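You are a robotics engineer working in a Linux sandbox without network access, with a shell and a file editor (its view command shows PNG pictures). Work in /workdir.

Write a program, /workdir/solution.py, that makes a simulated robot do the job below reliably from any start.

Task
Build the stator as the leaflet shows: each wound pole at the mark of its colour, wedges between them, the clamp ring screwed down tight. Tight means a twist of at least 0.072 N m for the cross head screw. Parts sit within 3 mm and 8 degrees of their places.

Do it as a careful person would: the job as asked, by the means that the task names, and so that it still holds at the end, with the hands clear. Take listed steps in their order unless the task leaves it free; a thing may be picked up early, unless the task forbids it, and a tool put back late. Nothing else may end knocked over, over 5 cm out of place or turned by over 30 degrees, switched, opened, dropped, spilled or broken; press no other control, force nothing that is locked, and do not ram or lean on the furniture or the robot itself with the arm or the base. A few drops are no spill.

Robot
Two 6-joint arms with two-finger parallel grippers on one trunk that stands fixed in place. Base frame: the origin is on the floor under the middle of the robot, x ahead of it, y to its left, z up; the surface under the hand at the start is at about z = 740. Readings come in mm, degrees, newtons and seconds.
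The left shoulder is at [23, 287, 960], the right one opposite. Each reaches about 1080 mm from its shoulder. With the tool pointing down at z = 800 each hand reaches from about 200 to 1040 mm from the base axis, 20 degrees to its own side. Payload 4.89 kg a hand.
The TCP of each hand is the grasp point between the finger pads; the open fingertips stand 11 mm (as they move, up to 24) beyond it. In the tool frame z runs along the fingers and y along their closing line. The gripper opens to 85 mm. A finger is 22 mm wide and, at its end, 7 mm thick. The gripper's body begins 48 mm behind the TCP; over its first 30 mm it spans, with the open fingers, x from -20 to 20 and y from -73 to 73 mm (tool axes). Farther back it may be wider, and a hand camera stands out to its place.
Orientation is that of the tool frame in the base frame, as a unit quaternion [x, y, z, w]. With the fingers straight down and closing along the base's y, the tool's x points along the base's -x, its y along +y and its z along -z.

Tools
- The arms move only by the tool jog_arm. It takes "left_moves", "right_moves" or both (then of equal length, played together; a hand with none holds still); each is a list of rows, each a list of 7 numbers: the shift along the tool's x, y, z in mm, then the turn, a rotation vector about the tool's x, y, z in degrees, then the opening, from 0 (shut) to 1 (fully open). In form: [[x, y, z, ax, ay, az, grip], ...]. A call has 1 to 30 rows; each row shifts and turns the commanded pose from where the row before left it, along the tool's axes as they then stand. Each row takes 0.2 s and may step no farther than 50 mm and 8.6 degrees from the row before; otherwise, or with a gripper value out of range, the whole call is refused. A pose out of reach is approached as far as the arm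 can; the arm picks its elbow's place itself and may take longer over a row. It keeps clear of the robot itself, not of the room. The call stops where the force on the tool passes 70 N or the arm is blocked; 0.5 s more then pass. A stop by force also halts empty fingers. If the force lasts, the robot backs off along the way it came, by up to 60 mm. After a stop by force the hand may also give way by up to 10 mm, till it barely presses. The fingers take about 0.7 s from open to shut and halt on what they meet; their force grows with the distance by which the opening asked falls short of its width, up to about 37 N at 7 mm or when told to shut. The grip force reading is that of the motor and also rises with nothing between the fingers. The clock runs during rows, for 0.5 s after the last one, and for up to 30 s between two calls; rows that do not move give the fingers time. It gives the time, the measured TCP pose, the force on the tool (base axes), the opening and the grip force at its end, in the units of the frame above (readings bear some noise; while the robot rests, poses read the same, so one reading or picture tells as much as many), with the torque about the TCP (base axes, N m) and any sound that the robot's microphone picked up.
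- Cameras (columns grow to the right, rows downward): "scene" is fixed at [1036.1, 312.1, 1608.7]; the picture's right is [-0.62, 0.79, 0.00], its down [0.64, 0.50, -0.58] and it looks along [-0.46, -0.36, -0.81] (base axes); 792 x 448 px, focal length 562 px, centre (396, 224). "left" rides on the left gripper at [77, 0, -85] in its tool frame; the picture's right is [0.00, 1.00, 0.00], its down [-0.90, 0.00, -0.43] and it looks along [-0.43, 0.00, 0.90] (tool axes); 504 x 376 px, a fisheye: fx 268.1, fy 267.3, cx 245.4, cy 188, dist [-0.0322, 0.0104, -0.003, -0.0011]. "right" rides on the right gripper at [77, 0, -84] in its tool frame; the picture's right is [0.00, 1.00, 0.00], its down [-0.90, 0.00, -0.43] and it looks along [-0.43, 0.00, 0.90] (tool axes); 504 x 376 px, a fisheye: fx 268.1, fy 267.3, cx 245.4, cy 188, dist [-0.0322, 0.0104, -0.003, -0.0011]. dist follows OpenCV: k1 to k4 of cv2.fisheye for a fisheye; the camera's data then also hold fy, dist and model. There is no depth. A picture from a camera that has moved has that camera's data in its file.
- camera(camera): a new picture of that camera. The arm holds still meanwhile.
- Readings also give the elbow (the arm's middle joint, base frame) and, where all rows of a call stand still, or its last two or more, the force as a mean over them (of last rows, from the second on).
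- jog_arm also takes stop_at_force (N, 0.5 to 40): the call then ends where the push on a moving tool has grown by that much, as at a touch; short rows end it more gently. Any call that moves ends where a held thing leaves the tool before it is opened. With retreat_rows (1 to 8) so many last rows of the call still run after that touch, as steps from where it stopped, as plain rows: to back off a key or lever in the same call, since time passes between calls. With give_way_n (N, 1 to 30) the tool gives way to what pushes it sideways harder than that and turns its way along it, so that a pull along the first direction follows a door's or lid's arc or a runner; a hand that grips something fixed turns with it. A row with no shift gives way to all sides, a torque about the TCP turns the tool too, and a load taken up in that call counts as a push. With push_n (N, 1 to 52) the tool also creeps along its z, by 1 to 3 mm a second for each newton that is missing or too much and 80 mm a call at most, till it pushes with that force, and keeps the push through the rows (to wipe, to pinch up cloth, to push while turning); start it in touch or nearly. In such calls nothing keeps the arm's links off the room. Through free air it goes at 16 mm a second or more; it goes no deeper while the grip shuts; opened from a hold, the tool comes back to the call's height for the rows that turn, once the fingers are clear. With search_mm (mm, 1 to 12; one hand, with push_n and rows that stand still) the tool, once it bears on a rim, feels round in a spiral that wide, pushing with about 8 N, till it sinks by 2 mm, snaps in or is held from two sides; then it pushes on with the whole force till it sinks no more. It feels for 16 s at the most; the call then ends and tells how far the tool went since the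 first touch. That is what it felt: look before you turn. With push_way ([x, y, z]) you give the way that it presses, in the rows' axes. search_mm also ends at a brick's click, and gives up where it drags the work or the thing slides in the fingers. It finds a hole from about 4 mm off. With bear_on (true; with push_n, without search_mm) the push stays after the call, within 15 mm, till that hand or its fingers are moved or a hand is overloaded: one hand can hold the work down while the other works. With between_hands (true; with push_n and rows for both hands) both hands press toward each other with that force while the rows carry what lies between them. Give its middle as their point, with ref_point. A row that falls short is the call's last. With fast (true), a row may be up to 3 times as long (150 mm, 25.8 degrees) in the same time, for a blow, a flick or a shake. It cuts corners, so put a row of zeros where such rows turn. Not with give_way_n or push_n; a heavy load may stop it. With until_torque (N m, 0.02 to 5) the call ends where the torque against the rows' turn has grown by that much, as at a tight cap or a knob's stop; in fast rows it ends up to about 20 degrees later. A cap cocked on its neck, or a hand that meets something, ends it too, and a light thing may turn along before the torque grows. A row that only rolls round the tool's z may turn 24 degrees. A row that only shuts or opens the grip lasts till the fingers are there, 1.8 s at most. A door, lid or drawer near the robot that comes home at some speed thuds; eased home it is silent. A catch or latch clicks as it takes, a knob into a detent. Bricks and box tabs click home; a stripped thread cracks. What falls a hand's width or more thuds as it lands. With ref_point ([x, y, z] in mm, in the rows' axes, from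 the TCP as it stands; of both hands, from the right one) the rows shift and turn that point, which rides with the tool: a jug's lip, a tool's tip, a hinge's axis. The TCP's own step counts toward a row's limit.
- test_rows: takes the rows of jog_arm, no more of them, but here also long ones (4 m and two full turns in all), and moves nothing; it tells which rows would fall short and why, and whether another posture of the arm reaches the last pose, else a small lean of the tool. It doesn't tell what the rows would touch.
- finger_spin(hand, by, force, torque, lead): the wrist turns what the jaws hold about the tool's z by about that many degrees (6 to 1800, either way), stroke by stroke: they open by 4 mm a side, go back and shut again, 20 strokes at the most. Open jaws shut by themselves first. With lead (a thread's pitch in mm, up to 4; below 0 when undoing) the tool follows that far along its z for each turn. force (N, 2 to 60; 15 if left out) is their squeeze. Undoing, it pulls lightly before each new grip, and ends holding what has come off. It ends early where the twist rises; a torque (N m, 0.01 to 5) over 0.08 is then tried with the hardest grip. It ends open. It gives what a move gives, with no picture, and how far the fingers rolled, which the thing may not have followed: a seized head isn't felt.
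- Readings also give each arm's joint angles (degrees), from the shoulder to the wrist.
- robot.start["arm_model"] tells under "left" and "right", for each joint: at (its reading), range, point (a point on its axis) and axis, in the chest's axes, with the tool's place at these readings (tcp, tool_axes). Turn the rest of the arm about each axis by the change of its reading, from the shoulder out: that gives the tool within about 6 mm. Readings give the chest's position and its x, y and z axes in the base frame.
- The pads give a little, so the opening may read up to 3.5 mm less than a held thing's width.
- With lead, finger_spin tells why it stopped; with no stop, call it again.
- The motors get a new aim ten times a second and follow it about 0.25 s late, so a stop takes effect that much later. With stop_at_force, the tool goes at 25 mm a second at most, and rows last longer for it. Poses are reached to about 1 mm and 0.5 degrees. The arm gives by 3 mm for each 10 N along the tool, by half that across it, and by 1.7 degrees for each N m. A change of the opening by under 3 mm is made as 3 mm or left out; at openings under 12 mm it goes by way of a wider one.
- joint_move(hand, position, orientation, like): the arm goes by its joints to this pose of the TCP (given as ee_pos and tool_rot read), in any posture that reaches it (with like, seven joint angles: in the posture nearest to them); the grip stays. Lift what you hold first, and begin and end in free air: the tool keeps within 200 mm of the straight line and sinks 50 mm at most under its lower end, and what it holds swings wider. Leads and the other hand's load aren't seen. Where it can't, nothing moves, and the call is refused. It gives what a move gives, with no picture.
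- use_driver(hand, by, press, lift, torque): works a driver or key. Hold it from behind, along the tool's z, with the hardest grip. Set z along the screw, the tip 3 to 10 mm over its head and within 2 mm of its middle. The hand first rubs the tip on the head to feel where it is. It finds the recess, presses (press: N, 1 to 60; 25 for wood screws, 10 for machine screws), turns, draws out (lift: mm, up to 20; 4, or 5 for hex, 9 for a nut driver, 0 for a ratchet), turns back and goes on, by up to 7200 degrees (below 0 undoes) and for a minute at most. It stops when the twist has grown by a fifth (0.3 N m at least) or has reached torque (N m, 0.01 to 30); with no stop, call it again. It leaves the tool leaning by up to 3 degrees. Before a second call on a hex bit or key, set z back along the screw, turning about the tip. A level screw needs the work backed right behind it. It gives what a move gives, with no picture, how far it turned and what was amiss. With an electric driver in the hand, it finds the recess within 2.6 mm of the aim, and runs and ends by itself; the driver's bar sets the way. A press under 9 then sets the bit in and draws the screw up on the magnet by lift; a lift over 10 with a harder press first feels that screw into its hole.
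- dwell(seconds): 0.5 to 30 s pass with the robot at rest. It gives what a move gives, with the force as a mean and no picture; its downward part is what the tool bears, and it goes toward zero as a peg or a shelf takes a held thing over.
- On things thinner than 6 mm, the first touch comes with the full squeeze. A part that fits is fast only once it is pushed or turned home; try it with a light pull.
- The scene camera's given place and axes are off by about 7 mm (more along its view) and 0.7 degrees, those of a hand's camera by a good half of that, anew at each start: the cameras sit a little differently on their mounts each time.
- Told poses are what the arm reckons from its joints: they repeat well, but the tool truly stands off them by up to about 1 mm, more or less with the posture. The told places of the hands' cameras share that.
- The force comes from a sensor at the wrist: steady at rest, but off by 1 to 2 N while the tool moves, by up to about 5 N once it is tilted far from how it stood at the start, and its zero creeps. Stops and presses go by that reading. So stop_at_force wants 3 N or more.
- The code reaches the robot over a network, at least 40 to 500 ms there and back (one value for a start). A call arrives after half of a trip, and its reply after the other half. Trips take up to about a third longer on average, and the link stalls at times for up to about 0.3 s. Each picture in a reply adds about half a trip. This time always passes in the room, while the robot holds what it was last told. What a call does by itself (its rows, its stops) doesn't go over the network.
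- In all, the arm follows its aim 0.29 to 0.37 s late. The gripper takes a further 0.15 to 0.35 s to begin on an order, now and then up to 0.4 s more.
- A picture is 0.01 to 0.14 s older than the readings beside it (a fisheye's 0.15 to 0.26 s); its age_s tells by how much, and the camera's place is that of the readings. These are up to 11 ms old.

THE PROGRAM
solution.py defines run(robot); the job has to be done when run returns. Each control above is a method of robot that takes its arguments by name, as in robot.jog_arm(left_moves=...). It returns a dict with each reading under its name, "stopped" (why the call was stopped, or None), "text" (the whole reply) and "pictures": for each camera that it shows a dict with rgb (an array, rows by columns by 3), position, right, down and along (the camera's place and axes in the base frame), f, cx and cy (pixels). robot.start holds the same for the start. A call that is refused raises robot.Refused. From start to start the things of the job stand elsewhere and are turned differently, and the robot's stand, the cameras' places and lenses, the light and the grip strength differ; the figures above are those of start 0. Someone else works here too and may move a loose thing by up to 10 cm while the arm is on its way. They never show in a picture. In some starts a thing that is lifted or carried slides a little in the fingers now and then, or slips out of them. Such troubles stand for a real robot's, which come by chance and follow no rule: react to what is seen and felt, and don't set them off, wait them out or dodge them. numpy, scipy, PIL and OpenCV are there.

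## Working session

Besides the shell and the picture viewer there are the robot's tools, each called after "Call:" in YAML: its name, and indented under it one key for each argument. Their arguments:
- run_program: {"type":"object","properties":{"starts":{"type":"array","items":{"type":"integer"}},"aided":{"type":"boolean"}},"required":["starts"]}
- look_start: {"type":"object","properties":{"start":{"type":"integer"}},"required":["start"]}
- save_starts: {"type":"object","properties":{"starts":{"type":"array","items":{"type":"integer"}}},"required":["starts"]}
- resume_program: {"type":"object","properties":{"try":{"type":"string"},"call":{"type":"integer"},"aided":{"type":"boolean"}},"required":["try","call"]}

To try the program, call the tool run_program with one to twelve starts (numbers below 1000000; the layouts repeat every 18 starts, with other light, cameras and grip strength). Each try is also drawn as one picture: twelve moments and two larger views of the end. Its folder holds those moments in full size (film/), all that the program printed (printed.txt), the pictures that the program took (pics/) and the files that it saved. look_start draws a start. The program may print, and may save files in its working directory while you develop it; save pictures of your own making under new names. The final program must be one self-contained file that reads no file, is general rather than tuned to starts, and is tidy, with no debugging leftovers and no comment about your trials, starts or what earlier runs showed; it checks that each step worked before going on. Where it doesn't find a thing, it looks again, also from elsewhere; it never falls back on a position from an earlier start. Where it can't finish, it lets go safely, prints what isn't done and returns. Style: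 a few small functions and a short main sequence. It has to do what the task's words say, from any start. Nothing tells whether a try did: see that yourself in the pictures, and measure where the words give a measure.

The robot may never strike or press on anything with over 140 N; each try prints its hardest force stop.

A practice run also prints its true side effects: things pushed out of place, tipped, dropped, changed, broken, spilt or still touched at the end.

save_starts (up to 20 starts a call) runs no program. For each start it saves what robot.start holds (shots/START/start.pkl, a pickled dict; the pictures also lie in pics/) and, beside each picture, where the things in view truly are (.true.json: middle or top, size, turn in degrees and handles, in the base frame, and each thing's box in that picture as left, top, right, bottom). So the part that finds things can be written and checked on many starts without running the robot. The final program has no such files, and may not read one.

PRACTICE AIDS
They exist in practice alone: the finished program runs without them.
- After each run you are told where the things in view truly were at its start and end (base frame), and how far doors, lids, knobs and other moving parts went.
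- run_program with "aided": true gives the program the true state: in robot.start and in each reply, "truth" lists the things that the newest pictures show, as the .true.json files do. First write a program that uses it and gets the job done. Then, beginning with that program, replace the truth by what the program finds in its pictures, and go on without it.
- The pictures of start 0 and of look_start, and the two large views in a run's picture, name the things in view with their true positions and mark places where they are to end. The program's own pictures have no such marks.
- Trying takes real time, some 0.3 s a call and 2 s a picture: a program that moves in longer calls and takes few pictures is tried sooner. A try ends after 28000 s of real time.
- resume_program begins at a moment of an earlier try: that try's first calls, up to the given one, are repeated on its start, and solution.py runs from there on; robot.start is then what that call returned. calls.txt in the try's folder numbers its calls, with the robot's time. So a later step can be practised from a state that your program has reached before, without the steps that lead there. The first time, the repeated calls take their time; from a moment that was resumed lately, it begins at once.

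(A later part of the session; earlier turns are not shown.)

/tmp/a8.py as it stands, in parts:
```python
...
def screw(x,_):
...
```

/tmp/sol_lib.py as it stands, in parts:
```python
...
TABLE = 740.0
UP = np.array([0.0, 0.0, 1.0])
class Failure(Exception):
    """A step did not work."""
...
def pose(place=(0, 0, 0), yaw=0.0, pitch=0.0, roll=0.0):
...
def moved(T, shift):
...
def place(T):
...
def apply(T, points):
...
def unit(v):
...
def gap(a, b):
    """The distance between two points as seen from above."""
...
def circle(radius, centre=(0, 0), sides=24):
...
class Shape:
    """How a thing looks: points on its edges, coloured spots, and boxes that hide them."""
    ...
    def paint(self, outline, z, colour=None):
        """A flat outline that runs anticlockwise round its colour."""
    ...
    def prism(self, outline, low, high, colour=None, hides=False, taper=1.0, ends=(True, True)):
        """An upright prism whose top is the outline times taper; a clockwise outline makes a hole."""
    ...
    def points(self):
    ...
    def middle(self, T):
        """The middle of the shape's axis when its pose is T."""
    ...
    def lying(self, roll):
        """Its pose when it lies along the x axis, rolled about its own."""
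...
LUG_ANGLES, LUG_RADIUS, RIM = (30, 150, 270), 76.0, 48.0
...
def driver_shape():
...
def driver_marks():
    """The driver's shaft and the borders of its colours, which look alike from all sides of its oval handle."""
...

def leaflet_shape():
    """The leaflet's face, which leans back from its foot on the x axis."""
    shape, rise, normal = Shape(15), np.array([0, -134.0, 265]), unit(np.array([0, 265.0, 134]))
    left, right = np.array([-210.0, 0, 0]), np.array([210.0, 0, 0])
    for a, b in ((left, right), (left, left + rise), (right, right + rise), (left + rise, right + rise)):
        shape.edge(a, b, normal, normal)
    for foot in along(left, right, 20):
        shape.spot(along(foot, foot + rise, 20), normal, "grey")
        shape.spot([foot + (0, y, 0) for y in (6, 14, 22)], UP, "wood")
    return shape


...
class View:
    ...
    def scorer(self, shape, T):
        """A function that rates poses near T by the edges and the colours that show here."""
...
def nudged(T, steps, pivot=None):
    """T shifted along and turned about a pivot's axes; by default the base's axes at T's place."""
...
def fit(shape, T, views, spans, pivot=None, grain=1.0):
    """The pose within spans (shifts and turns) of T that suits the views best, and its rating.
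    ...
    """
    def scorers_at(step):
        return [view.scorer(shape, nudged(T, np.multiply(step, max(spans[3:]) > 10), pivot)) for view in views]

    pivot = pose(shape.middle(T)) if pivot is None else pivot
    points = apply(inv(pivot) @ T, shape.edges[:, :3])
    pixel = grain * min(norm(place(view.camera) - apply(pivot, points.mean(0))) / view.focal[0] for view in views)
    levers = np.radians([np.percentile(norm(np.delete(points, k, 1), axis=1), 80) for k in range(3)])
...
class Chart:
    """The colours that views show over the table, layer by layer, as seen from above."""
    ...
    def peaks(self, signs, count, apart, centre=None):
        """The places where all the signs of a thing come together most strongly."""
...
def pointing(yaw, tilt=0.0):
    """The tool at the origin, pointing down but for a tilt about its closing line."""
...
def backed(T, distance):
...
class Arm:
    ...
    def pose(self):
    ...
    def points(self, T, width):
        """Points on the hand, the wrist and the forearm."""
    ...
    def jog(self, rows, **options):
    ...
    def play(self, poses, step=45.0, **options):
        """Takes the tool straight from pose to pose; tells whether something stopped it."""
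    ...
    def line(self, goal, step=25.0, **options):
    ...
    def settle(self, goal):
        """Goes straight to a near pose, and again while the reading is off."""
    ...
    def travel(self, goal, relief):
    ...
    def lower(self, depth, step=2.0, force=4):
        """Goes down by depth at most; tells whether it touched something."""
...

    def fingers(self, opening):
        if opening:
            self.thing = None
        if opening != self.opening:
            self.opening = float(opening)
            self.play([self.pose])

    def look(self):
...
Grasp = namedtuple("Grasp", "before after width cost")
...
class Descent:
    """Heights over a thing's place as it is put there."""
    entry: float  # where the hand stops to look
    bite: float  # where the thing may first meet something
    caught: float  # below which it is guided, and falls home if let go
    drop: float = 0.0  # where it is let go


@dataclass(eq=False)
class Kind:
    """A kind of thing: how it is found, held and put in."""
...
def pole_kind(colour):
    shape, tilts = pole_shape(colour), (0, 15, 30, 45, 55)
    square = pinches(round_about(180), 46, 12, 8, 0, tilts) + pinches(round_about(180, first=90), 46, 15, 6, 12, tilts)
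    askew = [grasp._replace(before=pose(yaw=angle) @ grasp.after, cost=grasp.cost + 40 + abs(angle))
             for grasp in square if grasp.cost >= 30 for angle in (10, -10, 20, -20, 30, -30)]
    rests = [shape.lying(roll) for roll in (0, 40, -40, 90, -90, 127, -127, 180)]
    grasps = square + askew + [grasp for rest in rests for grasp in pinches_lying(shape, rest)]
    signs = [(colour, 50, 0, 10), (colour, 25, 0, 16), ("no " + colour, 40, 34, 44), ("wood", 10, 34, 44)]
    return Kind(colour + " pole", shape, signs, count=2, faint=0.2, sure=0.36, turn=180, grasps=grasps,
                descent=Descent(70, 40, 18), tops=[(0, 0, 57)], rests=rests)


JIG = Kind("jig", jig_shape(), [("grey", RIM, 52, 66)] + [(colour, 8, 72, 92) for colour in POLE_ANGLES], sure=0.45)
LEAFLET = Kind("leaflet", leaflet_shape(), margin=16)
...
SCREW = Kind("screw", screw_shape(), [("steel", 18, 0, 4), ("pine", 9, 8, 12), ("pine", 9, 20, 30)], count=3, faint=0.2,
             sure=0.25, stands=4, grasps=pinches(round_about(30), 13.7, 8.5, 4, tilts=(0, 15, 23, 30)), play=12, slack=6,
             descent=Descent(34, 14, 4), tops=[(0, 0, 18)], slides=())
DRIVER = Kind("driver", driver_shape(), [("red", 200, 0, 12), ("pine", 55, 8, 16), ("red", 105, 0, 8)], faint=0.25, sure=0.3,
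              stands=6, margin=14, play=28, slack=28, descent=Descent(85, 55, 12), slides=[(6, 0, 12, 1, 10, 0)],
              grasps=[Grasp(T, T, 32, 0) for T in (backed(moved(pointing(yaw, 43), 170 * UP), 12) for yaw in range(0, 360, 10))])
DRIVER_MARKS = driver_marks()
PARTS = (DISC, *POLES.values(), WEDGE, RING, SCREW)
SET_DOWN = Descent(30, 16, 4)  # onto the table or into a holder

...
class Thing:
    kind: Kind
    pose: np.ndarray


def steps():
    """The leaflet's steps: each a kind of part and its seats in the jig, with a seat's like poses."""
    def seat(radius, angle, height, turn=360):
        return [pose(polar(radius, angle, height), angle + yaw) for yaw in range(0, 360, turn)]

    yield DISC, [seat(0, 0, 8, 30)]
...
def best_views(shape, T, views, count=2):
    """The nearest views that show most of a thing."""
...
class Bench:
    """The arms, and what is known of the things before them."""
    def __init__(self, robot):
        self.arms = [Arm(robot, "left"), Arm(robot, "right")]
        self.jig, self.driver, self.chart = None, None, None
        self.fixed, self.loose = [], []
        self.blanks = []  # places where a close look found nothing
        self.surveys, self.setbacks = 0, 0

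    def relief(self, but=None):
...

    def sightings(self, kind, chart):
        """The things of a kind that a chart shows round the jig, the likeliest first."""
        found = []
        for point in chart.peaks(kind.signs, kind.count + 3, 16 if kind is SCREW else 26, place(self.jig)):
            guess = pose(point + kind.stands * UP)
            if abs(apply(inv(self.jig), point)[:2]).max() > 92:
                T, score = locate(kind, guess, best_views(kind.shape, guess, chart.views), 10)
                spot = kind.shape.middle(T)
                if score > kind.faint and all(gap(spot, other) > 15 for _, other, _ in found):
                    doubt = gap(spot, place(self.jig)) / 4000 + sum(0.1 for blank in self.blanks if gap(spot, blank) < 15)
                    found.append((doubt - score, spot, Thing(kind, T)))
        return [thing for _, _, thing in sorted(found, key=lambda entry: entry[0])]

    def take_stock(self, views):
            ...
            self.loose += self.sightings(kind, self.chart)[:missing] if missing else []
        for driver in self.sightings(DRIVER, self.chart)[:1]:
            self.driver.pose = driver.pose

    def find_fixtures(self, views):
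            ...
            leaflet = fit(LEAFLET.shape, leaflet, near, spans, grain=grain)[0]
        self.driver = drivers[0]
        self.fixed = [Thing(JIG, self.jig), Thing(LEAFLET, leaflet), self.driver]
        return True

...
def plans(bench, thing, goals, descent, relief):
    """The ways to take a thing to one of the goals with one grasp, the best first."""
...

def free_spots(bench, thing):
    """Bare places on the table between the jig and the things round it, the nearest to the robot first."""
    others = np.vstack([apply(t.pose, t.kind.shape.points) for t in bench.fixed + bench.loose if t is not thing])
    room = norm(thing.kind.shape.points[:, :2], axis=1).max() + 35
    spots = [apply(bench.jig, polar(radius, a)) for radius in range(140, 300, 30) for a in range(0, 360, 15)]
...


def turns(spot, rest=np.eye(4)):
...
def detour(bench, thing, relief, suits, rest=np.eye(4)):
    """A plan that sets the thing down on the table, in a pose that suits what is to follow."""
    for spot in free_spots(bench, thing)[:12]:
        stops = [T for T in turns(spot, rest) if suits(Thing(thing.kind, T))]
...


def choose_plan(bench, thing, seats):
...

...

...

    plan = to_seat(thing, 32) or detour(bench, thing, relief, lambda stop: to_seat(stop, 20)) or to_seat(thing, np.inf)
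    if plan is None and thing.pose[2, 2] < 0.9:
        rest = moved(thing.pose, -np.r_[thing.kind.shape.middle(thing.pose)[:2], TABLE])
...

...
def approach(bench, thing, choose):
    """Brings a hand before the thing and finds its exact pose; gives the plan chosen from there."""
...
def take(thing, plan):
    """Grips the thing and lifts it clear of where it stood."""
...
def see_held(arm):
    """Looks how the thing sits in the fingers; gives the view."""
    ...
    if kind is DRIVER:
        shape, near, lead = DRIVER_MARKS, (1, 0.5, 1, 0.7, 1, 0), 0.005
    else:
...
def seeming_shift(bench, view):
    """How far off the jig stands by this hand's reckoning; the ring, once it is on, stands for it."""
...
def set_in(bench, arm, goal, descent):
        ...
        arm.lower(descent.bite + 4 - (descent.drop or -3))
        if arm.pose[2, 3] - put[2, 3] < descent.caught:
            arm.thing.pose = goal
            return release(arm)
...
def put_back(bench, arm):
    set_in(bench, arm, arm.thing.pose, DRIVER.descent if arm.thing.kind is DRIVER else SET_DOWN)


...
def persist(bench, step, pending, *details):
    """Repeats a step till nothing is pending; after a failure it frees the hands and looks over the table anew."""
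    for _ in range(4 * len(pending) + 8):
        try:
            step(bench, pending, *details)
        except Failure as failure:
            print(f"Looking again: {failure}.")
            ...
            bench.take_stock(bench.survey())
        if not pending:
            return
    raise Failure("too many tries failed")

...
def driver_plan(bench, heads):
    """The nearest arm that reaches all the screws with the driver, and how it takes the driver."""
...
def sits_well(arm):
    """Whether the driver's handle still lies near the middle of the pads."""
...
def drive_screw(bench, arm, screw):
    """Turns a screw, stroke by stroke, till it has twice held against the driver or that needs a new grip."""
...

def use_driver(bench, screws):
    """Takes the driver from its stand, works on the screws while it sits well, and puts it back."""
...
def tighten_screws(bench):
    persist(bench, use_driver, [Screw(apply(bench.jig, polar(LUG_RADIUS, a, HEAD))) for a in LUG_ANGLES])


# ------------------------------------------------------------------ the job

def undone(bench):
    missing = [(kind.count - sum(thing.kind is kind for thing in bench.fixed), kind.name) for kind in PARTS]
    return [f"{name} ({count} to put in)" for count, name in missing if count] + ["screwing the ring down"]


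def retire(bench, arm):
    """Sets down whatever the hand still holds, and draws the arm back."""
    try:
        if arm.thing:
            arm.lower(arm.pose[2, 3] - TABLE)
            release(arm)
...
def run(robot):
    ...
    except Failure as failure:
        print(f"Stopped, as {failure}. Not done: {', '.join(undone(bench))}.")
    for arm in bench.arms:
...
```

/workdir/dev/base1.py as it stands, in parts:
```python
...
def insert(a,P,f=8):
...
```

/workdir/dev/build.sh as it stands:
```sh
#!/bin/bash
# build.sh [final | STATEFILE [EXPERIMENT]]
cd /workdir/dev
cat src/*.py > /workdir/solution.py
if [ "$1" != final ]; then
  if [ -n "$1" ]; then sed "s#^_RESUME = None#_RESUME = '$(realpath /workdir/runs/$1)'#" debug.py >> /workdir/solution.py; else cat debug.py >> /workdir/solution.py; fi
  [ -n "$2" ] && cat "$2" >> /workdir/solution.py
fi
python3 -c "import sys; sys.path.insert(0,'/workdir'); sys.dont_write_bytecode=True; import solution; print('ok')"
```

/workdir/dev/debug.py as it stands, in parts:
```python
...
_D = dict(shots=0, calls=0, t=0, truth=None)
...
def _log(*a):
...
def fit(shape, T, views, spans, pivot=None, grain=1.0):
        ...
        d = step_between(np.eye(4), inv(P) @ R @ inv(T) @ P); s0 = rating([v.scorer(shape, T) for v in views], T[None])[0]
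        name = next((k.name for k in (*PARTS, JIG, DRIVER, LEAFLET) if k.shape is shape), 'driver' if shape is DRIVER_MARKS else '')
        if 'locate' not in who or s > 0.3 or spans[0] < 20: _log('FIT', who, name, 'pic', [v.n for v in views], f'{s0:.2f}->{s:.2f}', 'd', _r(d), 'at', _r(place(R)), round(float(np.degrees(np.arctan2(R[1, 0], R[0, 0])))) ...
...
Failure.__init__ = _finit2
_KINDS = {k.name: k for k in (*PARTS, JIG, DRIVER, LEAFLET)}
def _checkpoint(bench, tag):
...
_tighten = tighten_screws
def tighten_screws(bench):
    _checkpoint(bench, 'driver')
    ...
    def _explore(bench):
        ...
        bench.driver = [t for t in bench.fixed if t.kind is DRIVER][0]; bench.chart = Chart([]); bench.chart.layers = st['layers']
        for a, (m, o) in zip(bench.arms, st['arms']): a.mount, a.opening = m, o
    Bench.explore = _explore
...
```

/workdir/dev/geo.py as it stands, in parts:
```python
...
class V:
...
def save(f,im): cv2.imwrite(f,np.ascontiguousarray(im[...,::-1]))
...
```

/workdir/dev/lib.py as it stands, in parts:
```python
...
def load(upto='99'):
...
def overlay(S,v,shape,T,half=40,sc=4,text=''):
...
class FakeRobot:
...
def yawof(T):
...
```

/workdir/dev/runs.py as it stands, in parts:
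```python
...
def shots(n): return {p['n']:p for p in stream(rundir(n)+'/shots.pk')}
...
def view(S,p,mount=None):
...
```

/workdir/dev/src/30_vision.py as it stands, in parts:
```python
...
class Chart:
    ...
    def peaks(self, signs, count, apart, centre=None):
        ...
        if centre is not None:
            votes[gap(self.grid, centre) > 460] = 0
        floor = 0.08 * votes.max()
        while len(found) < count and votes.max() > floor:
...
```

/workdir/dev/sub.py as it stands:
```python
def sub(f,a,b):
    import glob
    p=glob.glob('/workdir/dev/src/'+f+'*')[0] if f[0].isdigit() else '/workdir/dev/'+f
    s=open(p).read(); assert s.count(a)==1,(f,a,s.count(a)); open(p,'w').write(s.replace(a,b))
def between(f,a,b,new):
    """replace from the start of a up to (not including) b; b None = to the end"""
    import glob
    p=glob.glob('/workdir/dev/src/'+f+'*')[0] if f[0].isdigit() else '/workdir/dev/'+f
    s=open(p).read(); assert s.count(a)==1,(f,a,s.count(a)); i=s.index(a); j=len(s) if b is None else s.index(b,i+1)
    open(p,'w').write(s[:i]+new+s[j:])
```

```bash
cd /workdir; cat > /tmp/exp1.py <<'E'

def set_in(bench, arm, goal, descent):
    arm.travel(moved(goal, descent.entry * UP) @ inv(arm.held), bench.relief(but=arm.thing))
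    shift = seeming_shift(bench, see_held(arm))
    def tr():
        t = min([t for t in _D['truth'] if 'pole' in t['name']], key=lambda t: gap(t['centre'], place(goal)))
        return f"(foot {t['foot_top_z'][0]:.0f} tilt {t['tilt']} yaw {t['yaw']})"
    for dr, dt in [(0, 0)] + [(a, b) for a in (-1.6, -0.8, 0, 0.8) for b in (-1.6, -0.8, 0, 0.8, 1.6)]:
        put = moved(goal @ pose((dr, dt, 0)), shift) @ inv(arm.held)
        arm.line(moved(put, 44 * UP)); arm.settle(moved(put, 44 * UP))
        h = lambda: arm.pose[2, 3] - put[2, 3]
        arm.lower(30); e = place(inv(goal) @ moved(arm.pose @ arm.held, -shift))
        o = f"aim {dr},{dt} at {e[0]:.1f},{e[1]:.1f} 4N {h():.1f} {tr()}"
        if h() > 17:
            arm.lower(h() - 14, force=12); o += f" | 12N {h():.1f} {tr()}"
        if h() > 17:
            t = _D['t']; down = (inv(arm.pose[:3, :3]) @ -UP).tolist()
            arm.jog([[0, 0, 0, 0, 0, 0, 0]] * 3, push_n=10, search_mm=3, push_way=down)
            e = place(inv(goal) @ moved(arm.pose @ arm.held, -shift))
            o += f" | search {h():.1f} at {e[0]:.1f},{e[1]:.1f} {tr()} {_D['t'] - t:.0f}s " + arm.reading['text'].splitlines()[-1][:150]
        _log('EXP', o)
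        arm.line(moved(arm.pose, (44 - h()) * UP), 10)
    raise SystemExit
E
dev/build.sh 028_start2/state195.pkl /tmp/exp1.py
```

```text
ok
```

Call:
resume_program:
  try: "028_start2"
  call: 195
  aided: true

```text
start 2: the program ran to its end; ended at 751 s after 148 calls; force stops 0; side effects: st pole is still touched; picture: runs/029_start2/film.png
truly, at the start (base frame, mm): insulating disc middle [995.0, 73.0, 749.0], turned -117.0 degrees; red wound pole middle [735.0, -21.0, 768.0], turned -5.0 degrees; yellow wound pole middle [680.0, 73.0, 768.0], turned -144.0 degrees; blue wound pole middle [816.0, 243.0, 768.0], turned 13.0 degrees; red wound pole middle [838.0, 116.0, 768.0], turned -21.0 degrees; yellow wound pole middle [783.0, 95.0, 768.0], turned 3.0 degrees; blue wound pole middle [706.0, 145.0, 768.0], turned -1.0 degrees; slot wedge middle [744.0, -250.0, 771.0], turned 0.0 degrees; slot wedge middle [744.0, -300.0, 771.0], turned 0.0 degrees; slot wedge middle [744.0, -350.0, 771.0], turned 0.0 degrees; slot wedge middle [794.0, -250.0, 771.0], turned 0.0 degrees; slot wedge middle [794.0, -300.0, 771.0], turned 0.0 degrees; slot wedge middle [794.0, -350.0, 771.0], turned 0.0 degrees; clamp ring middle [950.0, -318.0, 745.0], turned -39.0 degrees; cross head screw middle [675.0, -280.0, 753.0], turned -90.0 degrees; cross head screw middle [675.0, -316.0, 753.0], turned -90.0 degrees
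truly, at the end (base frame, mm): insulating disc middle [866.0, -90.0, 757.0], turned -142.0 degrees; red wound pole middle [865.0, -133.0, 778.0], turned -90.0 degrees; yellow wound pole middle [828.0, -69.0, 778.0], turned 150.0 degrees; blue wound pole middle [901.0, -68.0, 823.0], turned 30.0 degrees; red wound pole middle [865.0, -48.0, 778.0], turned 90.0 degrees; yellow wound pole middle [902.0, -112.0, 778.0], turned -30.0 degrees; blue wound pole middle [706.0, 145.0, 768.0], turned -1.0 degrees; slot wedge middle [744.0, -250.0, 771.0], turned 0.0 degrees; slot wedge middle [744.0, -300.0, 771.0], turned 0.0 degrees; slot wedge middle [744.0, -350.0, 771.0], turned 0.0 degrees; slot wedge middle [794.0, -250.0, 771.0], turned 0.0 degrees; slot wedge middle [794.0, -300.0, 771.0], turned 0.0 degrees; slot wedge middle [794.0, -350.0, 771.0], turned 0.0 degrees; clamp ring middle [950.0, -318.0, 745.0], turned -39.0 degrees; cross head screw middle [675.0, -244.0, 753.0], turned -90.0 degrees; cross head screw middle [675.0, -280.0, 753.0], turned -90.0 degrees
Looking again: a disc was not found.
Looking again: a red pole was not found.
Looking again: a yellow pole was not found.
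```

```bash
cd /workdir; grep "EXP" runs/029_start2/log.txt | cut -c1-260
```

```text
[256 543s] EXP aim 0,0 at 0.0,0.1 4N 13.6 (foot 763 tilt 0 yaw 30.0)
[261 558s] EXP aim -1.6,-1.6 at -2.4,-1.4 4N 30.3 (foot 780 tilt 0 yaw 30.0) | 12N 30.2 (foot 780 tilt 1 yaw 30.0) | search -0.0 at -0.0,0.2 (foot 750 tilt 1 yaw 30.0) 8s stopped in row 3 (left hand): it sank and bears again, or is held from two sides; the com
[266 572s] EXP aim -1.6,-0.8 at -1.5,-0.9 4N 30.4 (foot 780 tilt 0 yaw 30.0) | 12N 30.3 (foot 780 tilt 0 yaw 30.0) | search -0.0 at -1.0,0.6 (foot 750 tilt 0 yaw 30.0) 5s stopped in row 3 (left hand): it sank and bears again, or is held from two sides; the com
[270 580s] EXP aim -1.6,0 at -0.8,0.1 4N 26.0 (foot 776 tilt 0 yaw 30.0) | 12N 14.6 (foot 764 tilt 0 yaw 30.0)
[273 587s] EXP aim -1.6,0.8 at -1.2,0.3 4N 15.8 (foot 766 tilt 0 yaw 30.0)
[278 600s] EXP aim -1.6,1.6 at -1.7,1.4 4N 30.3 (foot 780 tilt 0 yaw 30.0) | 12N 30.3 (foot 780 tilt 0 yaw 30.0) | search -0.0 at -1.5,0.2 (foot 750 tilt 1 yaw 30.0) 5s stopped in row 3 (left hand): it sank and bears again, or is held from two sides; the comma
[283 615s] EXP aim -0.8,-1.6 at -0.8,-1.2 4N 30.2 (foot 780 tilt 0 yaw 30.0) | 12N 30.1 (foot 780 tilt 0 yaw 30.0) | search -0.0 at -0.7,0.2 (foot 750 tilt 0 yaw 30.0) 7s stopped in row 3 (left hand): it sank and bears again, or is held from two sides; the com
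[289 632s] EXP aim -0.8,-0.8 at -0.6,-1.0 4N 30.4 (foot 780 tilt 0 yaw 30.0) | 12N 30.4 (foot 780 tilt 0 yaw 30.0) | search 0.3 at -0.4,0.4 (foot 750 tilt 1 yaw 30.0) 8s stopped in row 3 (left hand): it sank and bears again, or is held from two sides; the comm
[294 642s] EXP aim -0.8,0 at -1.0,0.3 4N 20.0 (foot 770 tilt 0 yaw 30.0) | 12N 13.7 (foot 763 tilt 0 yaw 30.0)
[298 650s] EXP aim -0.8,0.8 at -1.4,0.5 4N 14.2 (foot 764 tilt 0 yaw 30.0)
[302 658s] EXP aim -0.8,1.6 at -0.5,0.8 4N 22.5 (foot 772 tilt 1 yaw 30.0) | 12N 14.2 (foot 764 tilt 1 yaw 30.0)
[307 673s] EXP aim 0,-1.6 at 0.1,-1.9 4N 36.8 (foot 786 tilt 1 yaw 30.0) | 12N 30.4 (foot 780 tilt 0 yaw 30.0) | search -0.0 at 0.4,0.5 (foot 750 tilt 1 yaw 30.0) 8s stopped in row 3 (left hand): it sank and bears again, or is held from two sides; the commande
[311 682s] EXP aim 0,-0.8 at 0.2,0.0 4N 27.5 (foot 777 tilt 1 yaw 30.0) | 12N 13.7 (foot 763 tilt 1 yaw 30.0)
[314 689s] EXP aim 0,0 at -0.1,0.2 4N 14.4 (foot 764 tilt 0 yaw 30.0)
[317 696s] EXP aim 0,0.8 at -0.7,0.3 4N 14.9 (foot 764 tilt 1 yaw 30.0)
[322 708s] EXP aim 0,1.6 at -0.2,1.4 4N 35.6 (foot 785 tilt 0 yaw 30.0) | 12N 30.4 (foot 780 tilt 0 yaw 30.0) | search 0.1 at -0.8,0.5 (foot 750 tilt 1 yaw 30.0) 6s stopped in row 3 (left hand): it sank and bears again, or is held from two sides; the commanded
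[326 717s] EXP aim 0.8,-1.6 at 0.7,-1.5 4N 36.8 (foot 787 tilt 1 yaw 30.0) | 12N 14.5 (foot 764 tilt 1 yaw 30.0)
[332 728s] EXP aim 0.8,-0.8 at 0.2,-0.5 4N 35.7 (foot 786 tilt 0 yaw 30.0) | 12N 14.6 (foot 764 tilt 0 yaw 30.0)
[335 734s] EXP aim 0.8,0 at 0.2,0.2 4N 14.9 (foot 765 tilt 1 yaw 30.0)
[339 742s] EXP aim 0.8,0.8 at 0.5,0.7 4N 35.6 (foot 785 tilt 1 yaw 30.0) | 12N 13.6 (foot 763 tilt 1 yaw 30.0)
[342 749s] EXP aim 0.8,1.6 at 0.3,0.5 4N 14.3 (foot 764 tilt 1 yaw 30.0)
```

```bash
cd /workdir; cp -r dev/src /tmp/src_before_stand; python3 - <<'E'
import sys; sys.path.insert(0,'/workdir/dev')
from sub import *
sub('30','''    def scorers_at(step):
        return [view.scorer(shape, nudged(T, np.multiply(step, max(spans[3:]) > 10), pivot)) for view in views]

    pivot = pose(shape.middle(T)) if pivot is None else pivot
''','''    def scorers_at(step):
        return narrow or [view.scorer(shape, nudged(T, step, pivot)) for view in views]

    narrow = [view.scorer(shape, T) for view in views if max(spans[3:]) <= 10]
    pivot = pose(shape.middle(T)) if pivot is None else pivot
''')
sub('20','''def leaflet_shape():''','''def stand_shape():
    shape = Shape(4).prism(circle(17.2), 5.5, 61.3, ends=(None, True)).paint(circle(9.2, sides=16), 61.3)
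    shape.boxes = np.array([[(-14, -14, 6.5), (14, 14, 60)]])
    return shape.paint(circle(26.2, sides=32), 5.5)


def leaflet_shape():''')
sub('50','''DRIVER_MARKS = driver_marks()
''','''DRIVER_MARKS = driver_marks()
STAND = Kind("driver's stand", stand_shape(), sure=0.28)
''')
sub('50','''    drop: float = 0.0  # where it is let go
''','''    drop: float = 0.0  # where it is let go
    feels: int = 0  # at how many ledges the arm may feel round for the way in
''')
sub('50','descent=Descent(70, 40, 18)','descent=Descent(70, 40, 18, feels=2)')
sub('40','''    def fingers(self, opening):''','''    def feel_down(self):
        """Feels round for the opening that the held thing has missed, and pushes it down that."""
        self.jog([[0.0] * 7] * 3, push_n=10, search_mm=3, push_way=(-self.pose[2, :3]).tolist())

    def fingers(self, opening):''')
sub('70','''        if arm.pose[2, 3] - put[2, 3] < descent.caught:
''','''        for _ in range(descent.feels):
            if arm.pose[2, 3] - put[2, 3] > descent.caught:
                arm.feel_down()
        if arm.pose[2, 3] - put[2, 3] <= descent.caught:
''')
sub('70','(1, 0.5, 1, 0.7, 1, 0), 0.005','(1, 0.5, 1, 3, 1, 0), 0.005')
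sub('70','''    for _ in range(4 * len(pending) + 8):
        try:''','''    for _ in range(4 * len(pending) + 8):
        if not pending:
            return
        try:''')
sub('70','''        if not pending:
            return
    raise Failure("too many tries failed")''','''    if pending:
        raise Failure("too many tries failed")''')
E
export OMP_NUM_THREADS=1; cat > /tmp/e7.py <<'E'
import sys; sys.path.insert(0,'/workdir/dev')
import lib,runs,numpy as np,cv2,time
from PIL import Image
S=lib.load(); from sol_lib import *
P=runs.shots('028_start13'); V=[runs.view(S,P[n]) for n in range(94,101)]
sh=DRIVER.shape; rest=sh.lying(0); print(rest.round(1))
T,s=fit(sh,moved(rest,(950,-215,740)),V[:1],(60,60,0,0,0,180),grain=1.5); print(T.round(2),s)
vs=[V[0]]+best_views(sh,T,V[1:],2); piv=pose(apply(T,(0,0,160)),lib.yawof(T@pose(pitch=-90)))
T,s=fit(sh,T,vs,(4,4,3,0,8,3),piv); print(T.round(3),s,'tip z',T[2,3],'handle z',apply(T,(0,0,170))[2])
Image.fromarray(np.hstack([lib.overlay(S,v,sh,T,half=h,sc=450//2//h,text='') [:440,:440] for v,h in zip(vs,(112,75,75))])).save('/tmp/m.png')
E
python3 /tmp/e7.py
```

```text
[[   0.     0.     1.  -102.5]
 [   0.     1.     0.     0. ]
 [  -1.     0.     0.    16.2]
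 [   0.     0.     0.     1. ]]
[[-0.00000e+00  3.00000e-01 -9.60000e-01  1.10478e+03]
 [-0.00000e+00 -9.60000e-01 -3.00000e-01 -1.78510e+02]
 [-1.00000e+00  0.00000e+00  0.00000e+00  7.56190e+02]
 [ 0.00000e+00  0.00000e+00  0.00000e+00  1.00000e+00]] 0.5009755786557989
[[-2.800000e-02  2.850000e-01 -9.580000e-01  1.109941e+03]
 [-8.000000e-03 -9.590000e-01 -2.840000e-01 -1.804570e+02]
 [-1.000000e+00  0.000000e+00  2.900000e-02  7.469740e+02]
 [ 0.000000e+00  0.000000e+00  0.000000e+00  1.000000e+00]] 0.5342108652949253 tip z 746.9744204394046 handle z 751.9142908267512
```

View /tmp/m.png

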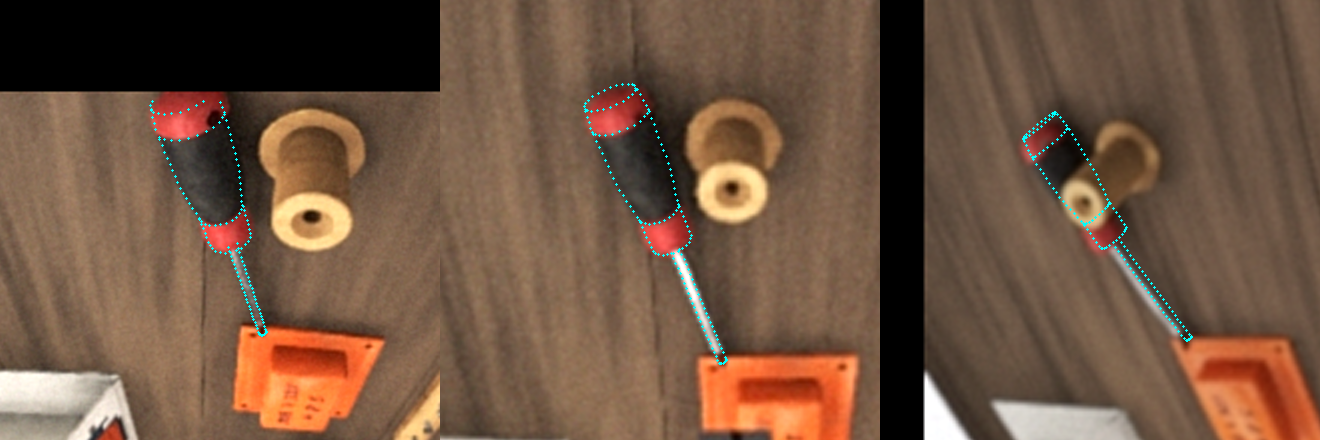

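```bash
cd /workdir; python3 - <<'E'
import sys; sys.path.insert(0,'/workdir/dev')
from sub import *
between('50','DRIVER = Kind(','DRIVER_MARKS =','''DRIVER = driver_kind()
''')
sub('50','''JIG = Kind("jig"''','''def driver_kind():
    """The driver is held aslant to work with it, and squarely only to turn it where it lies."""
    shape = driver_shape()
    holds = [moved(pointing(yaw, 43), 170 * UP) for yaw in range(0, 360, 10)]
    holds += [moved(pointing(0, 90), 155 * UP) @ pose(yaw=yaw) for yaw in (0, 180)]
    signs = [("red", 200, 0, 12), ("pine", 55, 8, 16), ("red", 105, 0, 8)]
    return Kind("driver", shape, signs, faint=0.25, sure=0.3, stands=6, margin=14, play=28, slack=28,
                grasps=[Grasp(backed(T, 12), backed(T, 12), 32, 0) for T in holds], descent=Descent(85, 55, 12),
                rests=[shape.lying(0)], slides=[(6, 0, 12, 1, 10, 0)])


JIG = Kind("jig"''')
sub('50','''DRIVER_MARKS = driver_marks()
''','''DRIVER_MARKS = driver_marks()
FALLEN_DRIVER = [("red", 14, 0, 8), ("no red", 14, 24, 32), ("dark", 14, 16, 44)]
''')
sub('50','''    pose: np.ndarray


def steps''','''    pose: np.ndarray

    @property
    def lies(self):
        return self.pose[2, 2] < 0.9


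def steps''')
sub('60','self.jig, self.driver, self.chart = None, None, None','self.jig, self.driver, self.stand, self.chart = None, None, None, None')
sub('60','def sightings(self, kind, chart):','def sightings(self, kind, chart, signs=None):')
sub('60','chart.peaks(kind.signs, kind.count + 3,','chart.peaks(signs or kind.signs, kind.count + 3,')
sub('60','''        for driver in self.sightings(DRIVER, self.chart)[:1]:
''','''        for driver in (self.sightings(DRIVER, self.chart) or self.sightings(DRIVER, self.chart, FALLEN_DRIVER))[:1]:
''')
sub('60','''        self.driver = drivers[0]
        self.fixed = [Thing(JIG, self.jig), Thing(LEAFLET, leaflet), self.driver]
''','''        self.driver, self.stand = drivers[0], Thing(STAND, pose(np.r_[place(drivers[0].pose)[:2], TABLE]))
        self.fixed = [Thing(JIG, self.jig), Thing(LEAFLET, leaflet), self.driver, self.stand]
''')
sub('60','def free_spots(bench, thing):','def free_spots(bench, thing, rest):')
sub('60','room = norm(thing.kind.shape.points[:, :2], axis=1).max() + 35','room = norm(apply(rest, thing.kind.shape.points)[:, :2], axis=1).max() + 35')
sub('60','free_spots(bench, thing)[:12]','free_spots(bench, thing, rest)[:12]')
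sub('60','if plan is None and thing.pose[2, 2] < 0.9:','if plan is None and thing.lies:')
sub('70','''    set_in(bench, arm, arm.thing.pose, DRIVER.descent if arm.thing.kind is DRIVER else SET_DOWN)
''','''    thing = arm.thing
    set_in(bench, arm, thing.pose, DRIVER.descent if thing.kind is DRIVER and not thing.lies else SET_DOWN)
''')
between('80','def use_driver(','def tighten_screws','''def pick_up_driver(bench):
    """Puts the fallen driver into its stand, or turns it on the table so that a hand can."""
    driver, relief = bench.driver, bench.relief(but=bench.driver)
    seats = turns(place(bench.stand.pose), pose(DRIVER.stands * UP))

    def to_stand(thing):
        return next(plans(bench, thing, seats, DRIVER.descent, relief), None)

    plan = approach(bench, driver, lambda: to_stand(driver) or detour(bench, driver, relief, to_stand, DRIVER.rests[0]))
    take(driver, plan)
    driver.pose = plan.goal
    put_back(bench, plan.arm)


def find_stand(bench, view):
    """Finds the stand by itself, as the driver may lean in it."""
    guess = pose(np.r_[place(bench.driver.pose)[:2], TABLE])
    T, score = fit(STAND.shape, guess, [view], (15, 15, 0, 0, 0, 0))
    if bench.driver.lies or score < STAND.sure:
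        raise Failure("the driver is not in its stand")
    bench.stand.pose = T


def use_driver(bench, screws):
    """Takes the driver from its stand, works on the screws while it sits well, and puts it back."""
    driver = bench.driver
    if driver.lies:
        return pick_up_driver(bench)
    plan = approach(bench, driver, lambda: driver_plan(bench, [screw.head for screw in screws]))
    arm = plan.arm
    find_stand(bench, arm.look())
    take(driver, plan)
    driver.pose[:2, 3] = place(bench.stand.pose)[:2]
    see_held(arm)
    if not sits_well(arm):
        raise Failure("the driver sits badly in the fingers")
    while screws and sits_well(arm):
        drive_screw(bench, arm, screws[0])
        if screws[0].holds == 2:
            bench.tight += 1
            screws.pop(0)
    put_back(bench, arm)


''')
sub('80','''for a in LUG_ANGLES])
''','''for a in LUG_ANGLES])
    for _ in range(3):
        if bench.driver.lies:
            pick_up_driver(bench)
''')
sub('60','self.surveys, self.setbacks = 0, 0','self.surveys, self.tight = 0, 0  # how often the table was looked over, and how many screws are tight')
between('90','def undone','def retire','''def undone(bench):
    """What is still to be done, in words."""
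    missing = [(kind.count - sum(thing.kind is kind for thing in bench.fixed), kind.name) for kind in PARTS]
    jobs = [f"{name} ({count} to put in)" for count, name in missing if count]
    if bench.tight < SCREW.count:
        jobs.append(f"screw ({SCREW.count - bench.tight} to tighten)")
    return ", ".join(jobs) or "putting the driver back"


''')
sub('90',"Not done: {', '.join(undone(bench))}.","Not done: {undone(bench)}.")
sub('debug.py','_KINDS = {k.name: k for k in (*PARTS, JIG, DRIVER, LEAFLET)}','_KINDS = {k.name: k for k in (*PARTS, JIG, DRIVER, LEAFLET, STAND)}')
sub('debug.py','for k in (*PARTS, JIG, DRIVER, LEAFLET) if k.shape is shape)','for k in (*PARTS, JIG, DRIVER, LEAFLET, STAND) if k.shape is shape)')
sub('debug.py',"        for a, (m, o) in zip(bench.arms, st['arms'])","""        if not any(t.kind is STAND for t in bench.fixed): bench.fixed.append(Thing(STAND, moved(bench.driver.pose, -6 * UP)))
        bench.stand = [t for t in bench.fixed if t.kind is STAND][0]
        for a, (m, o) in zip(bench.arms, st['arms'])""")
E
grep -n setbacks dev/src/*; export OMP_NUM_THREADS=1; cat /tmp/t4.py; cat > /tmp/e8.py <<'E'
import sys; sys.path.insert(0,'/workdir/dev')
import lib,runs,numpy as np,time
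S=lib.load(); from sol_lib import *
P=runs.shots('028_start13'); b=Bench(lib.FakeRobot()); b.jig=pose((660,-115,740))
for first in (95,102,109):
    V=[runs.view(S,P[n]) for n in range(first,first+6)]; ch=Chart(V); t=time.time()
    print([ (place(x.pose).round(),x.lies) for x in b.sightings(DRIVER,ch)],[p.round() for p in ch.peaks(FALLEN_DRIVER,4,26,place(b.jig))],[(DRIVER.shape.middle(x.pose).round(),x.lies) for x in b.sightings(DRIVER,ch,FALLEN_DRIVER)],round(time.time()-t,1))
E
python3 /tmp/e8.py
```

```text
import sys; sys.path.insert(0,'/workdir/dev')
from lib import *
S=load('60'); from sol_lib import *
import pickle
for i in map(int,sys.argv[1:]):
    t=time.time(); b=Bench(FakeRobot()); V=bviews(S,b,survey(i)); ok=b.find_fixtures(V); t1=time.time(); b.take_stock(V)
    L=b.fixed[1].pose; tl=[x for x in truths(i) if 'leaflet' in x['name']]
    print(i,ok,'leaf',apply(L,(0,-96,0))[:2].round(),yawof(L),tl and (tl[0]['centre'][:2],tl[0]['yaw']),'drv',place(b.driver.pose).round(),[sum(x.kind is k for x in b.loose) for k in PARTS],'screws',[place(x.pose)[:2].round().tolist() for x in b.loose if x.kind is SCREW],round(t1-t),round(time.time()-t1),flush=True)
    pickle.dump(dict(jig=b.jig,leaf=L,drv=b.driver.pose,loose=[(x.kind.name,x.pose) for x in b.loose],grid=b.chart.layer(0),mounts=[a.mount for a in b.arms]),open(f'/tmp/world{i}.pkl','wb'))
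[] [array([ 926., -232.,  740.]), array([ 578., -112.,  740.]), array([1006., -212.,  740.]), array([ 618., -104.,  740.])] [(array([1011., -208.,  756.]), np.True_), (array([ 911., -242.,  756.]), np.True_)] 3.5
[] [array([ 578., -112.,  740.]), array([ 926., -232.,  740.]), array([1002., -204.,  740.]), array([ 622., -100.,  740.])] [(array([1012., -207.,  756.]), np.True_), (array([ 910., -240.,  756.]), np.True_)] 2.8
[] [array([ 926., -236.,  740.]), array([ 578., -112.,  740.]), array([1002., -212.,  740.]), array([ 706., -120.,  740.])] [(array([1011., -207.,  756.]), np.True_), (array([ 911., -237.,  756.]), np.True_)] 3.1
```

```bash
cd /workdir; python3 - <<'E'
import sys; sys.path.insert(0,'/workdir/dev')
from sub import *
sub('30','''            votes[gap(self.grid, centre) > 460] = 0
''','''            votes[(gap(self.grid, centre) < 92) | (gap(self.grid, centre) > 460)] = 0
''')
E
cat > /tmp/exp1.py <<'E'

_drops = [(0.35, 0), (0.55, 20), (0.2, -40), (0.45, 50)]
_drive = drive_screw
def drive_screw(bench, arm, screw):
    if not _drops: raise SystemExit
    f, side = _drops.pop(0); way = screw.head - place(bench.stand.pose); way[2] = 0
    arm.line(moved(arm.pose, f * way + side * np.cross(UP, unit(way))))
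    _log('EXP drop'); arm.fingers(60); arm.play([arm.pose] * 5)
    raise Failure('dropped on purpose')
E
dev/build.sh 028_start14/state503.pkl /tmp/exp1.py
```

```text
ok
```

Call:
resume_program:
  try: "028_start14"
  call: 503
  aided: true

```text
start 14: the program ran to its end; ended at 1791 s after 341 calls; force stops 0; side effects: none; picture: runs/030_start14/film.png
truly, at the start (base frame, mm): insulating disc middle [905.0, -214.0, 749.0], turned 87.0 degrees; red wound pole middle [792.0, -36.0, 768.0], turned -102.0 degrees; yellow wound pole middle [854.0, 13.0, 768.0], turned -100.0 degrees; blue wound pole middle [1051.0, -140.0, 768.0], turned -76.0 degrees; red wound pole middle [741.0, 56.0, 768.0], turned -94.0 degrees; yellow wound pole middle [861.0, -77.0, 768.0], turned -119.0 degrees; blue wound pole middle [995.0, 29.0, 768.0], turned -112.0 degrees; slot wedge middle [550.0, -44.0, 771.0], turned -90.0 degrees; slot wedge middle [500.0, -44.0, 771.0], turned -90.0 degrees; slot wedge middle [450.0, -44.0, 771.0], turned -90.0 degrees; slot wedge middle [550.0, -94.0, 771.0], turned -90.0 degrees; slot wedge middle [500.0, -94.0, 771.0], turned -90.0 degrees; slot wedge middle [450.0, -94.0, 771.0], turned -90.0 degrees; clamp ring middle [502.0, -243.0, 745.0], turned -128.0 degrees; cross head screw middle [556.0, 25.0, 753.0], turned -180.0 degrees; cross head screw middle [520.0, 25.0, 753.0], turned -180.0 degrees
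truly, at the end (base frame, mm): insulating disc middle [711.0, -165.0, 757.0], turned 87.0 degrees; red wound pole middle [753.0, -165.0, 778.0], turned 0.0 degrees; yellow wound pole middle [731.0, -128.0, 778.0], turned 60.0 degrees; blue wound pole middle [689.0, -128.0, 778.0], turned 120.0 degrees; red wound pole middle [668.0, -165.0, 778.0], turned 180.0 degrees; yellow wound pole middle [689.0, -202.0, 778.0], turned -120.0 degrees; blue wound pole middle [731.0, -202.0, 778.0], turned -61.0 degrees; slot wedge middle [672.0, -187.0, 777.0], turned -151.0 degrees; slot wedge middle [748.0, -142.0, 777.0], turned 30.0 degrees; slot wedge middle [671.0, -143.0, 777.0], turned 149.0 degrees; slot wedge middle [710.0, -209.0, 777.0], turned -89.0 degrees; slot wedge middle [748.0, -187.0, 777.0], turned -31.0 degrees; slot wedge middle [709.0, -120.0, 777.0], turned 90.0 degrees; clamp ring middle [711.0, -173.0, 793.0], turned -180.0 degrees
Looking again: dropped on purpose.
Looking again: dropped on purpose.
Looking again: dropped on purpose.
Looking again: no hand can take the driver where it is needed.
Looking again: no hand can take the driver where it is needed.
Looking again: no hand can take the driver where it is needed.
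Looking again: no hand can take the driver where it is needed.
Looking again: no hand can take the driver where it is needed.
Looking again: no hand can take the driver where it is needed.
Looking again: no hand can take the driver where it is needed.
Looking again: no hand can take the driver where it is needed.
Looking again: no hand can take the driver where it is needed.
Looking again: no hand can take the driver where it is needed.
Looking again: no hand can take the driver where it is needed.
Looking again: no hand can take the driver where it is needed.
Looking again: no hand can take the driver where it is needed.
Stopped, as too many tries failed. Not done: screw (3 to tighten).
```

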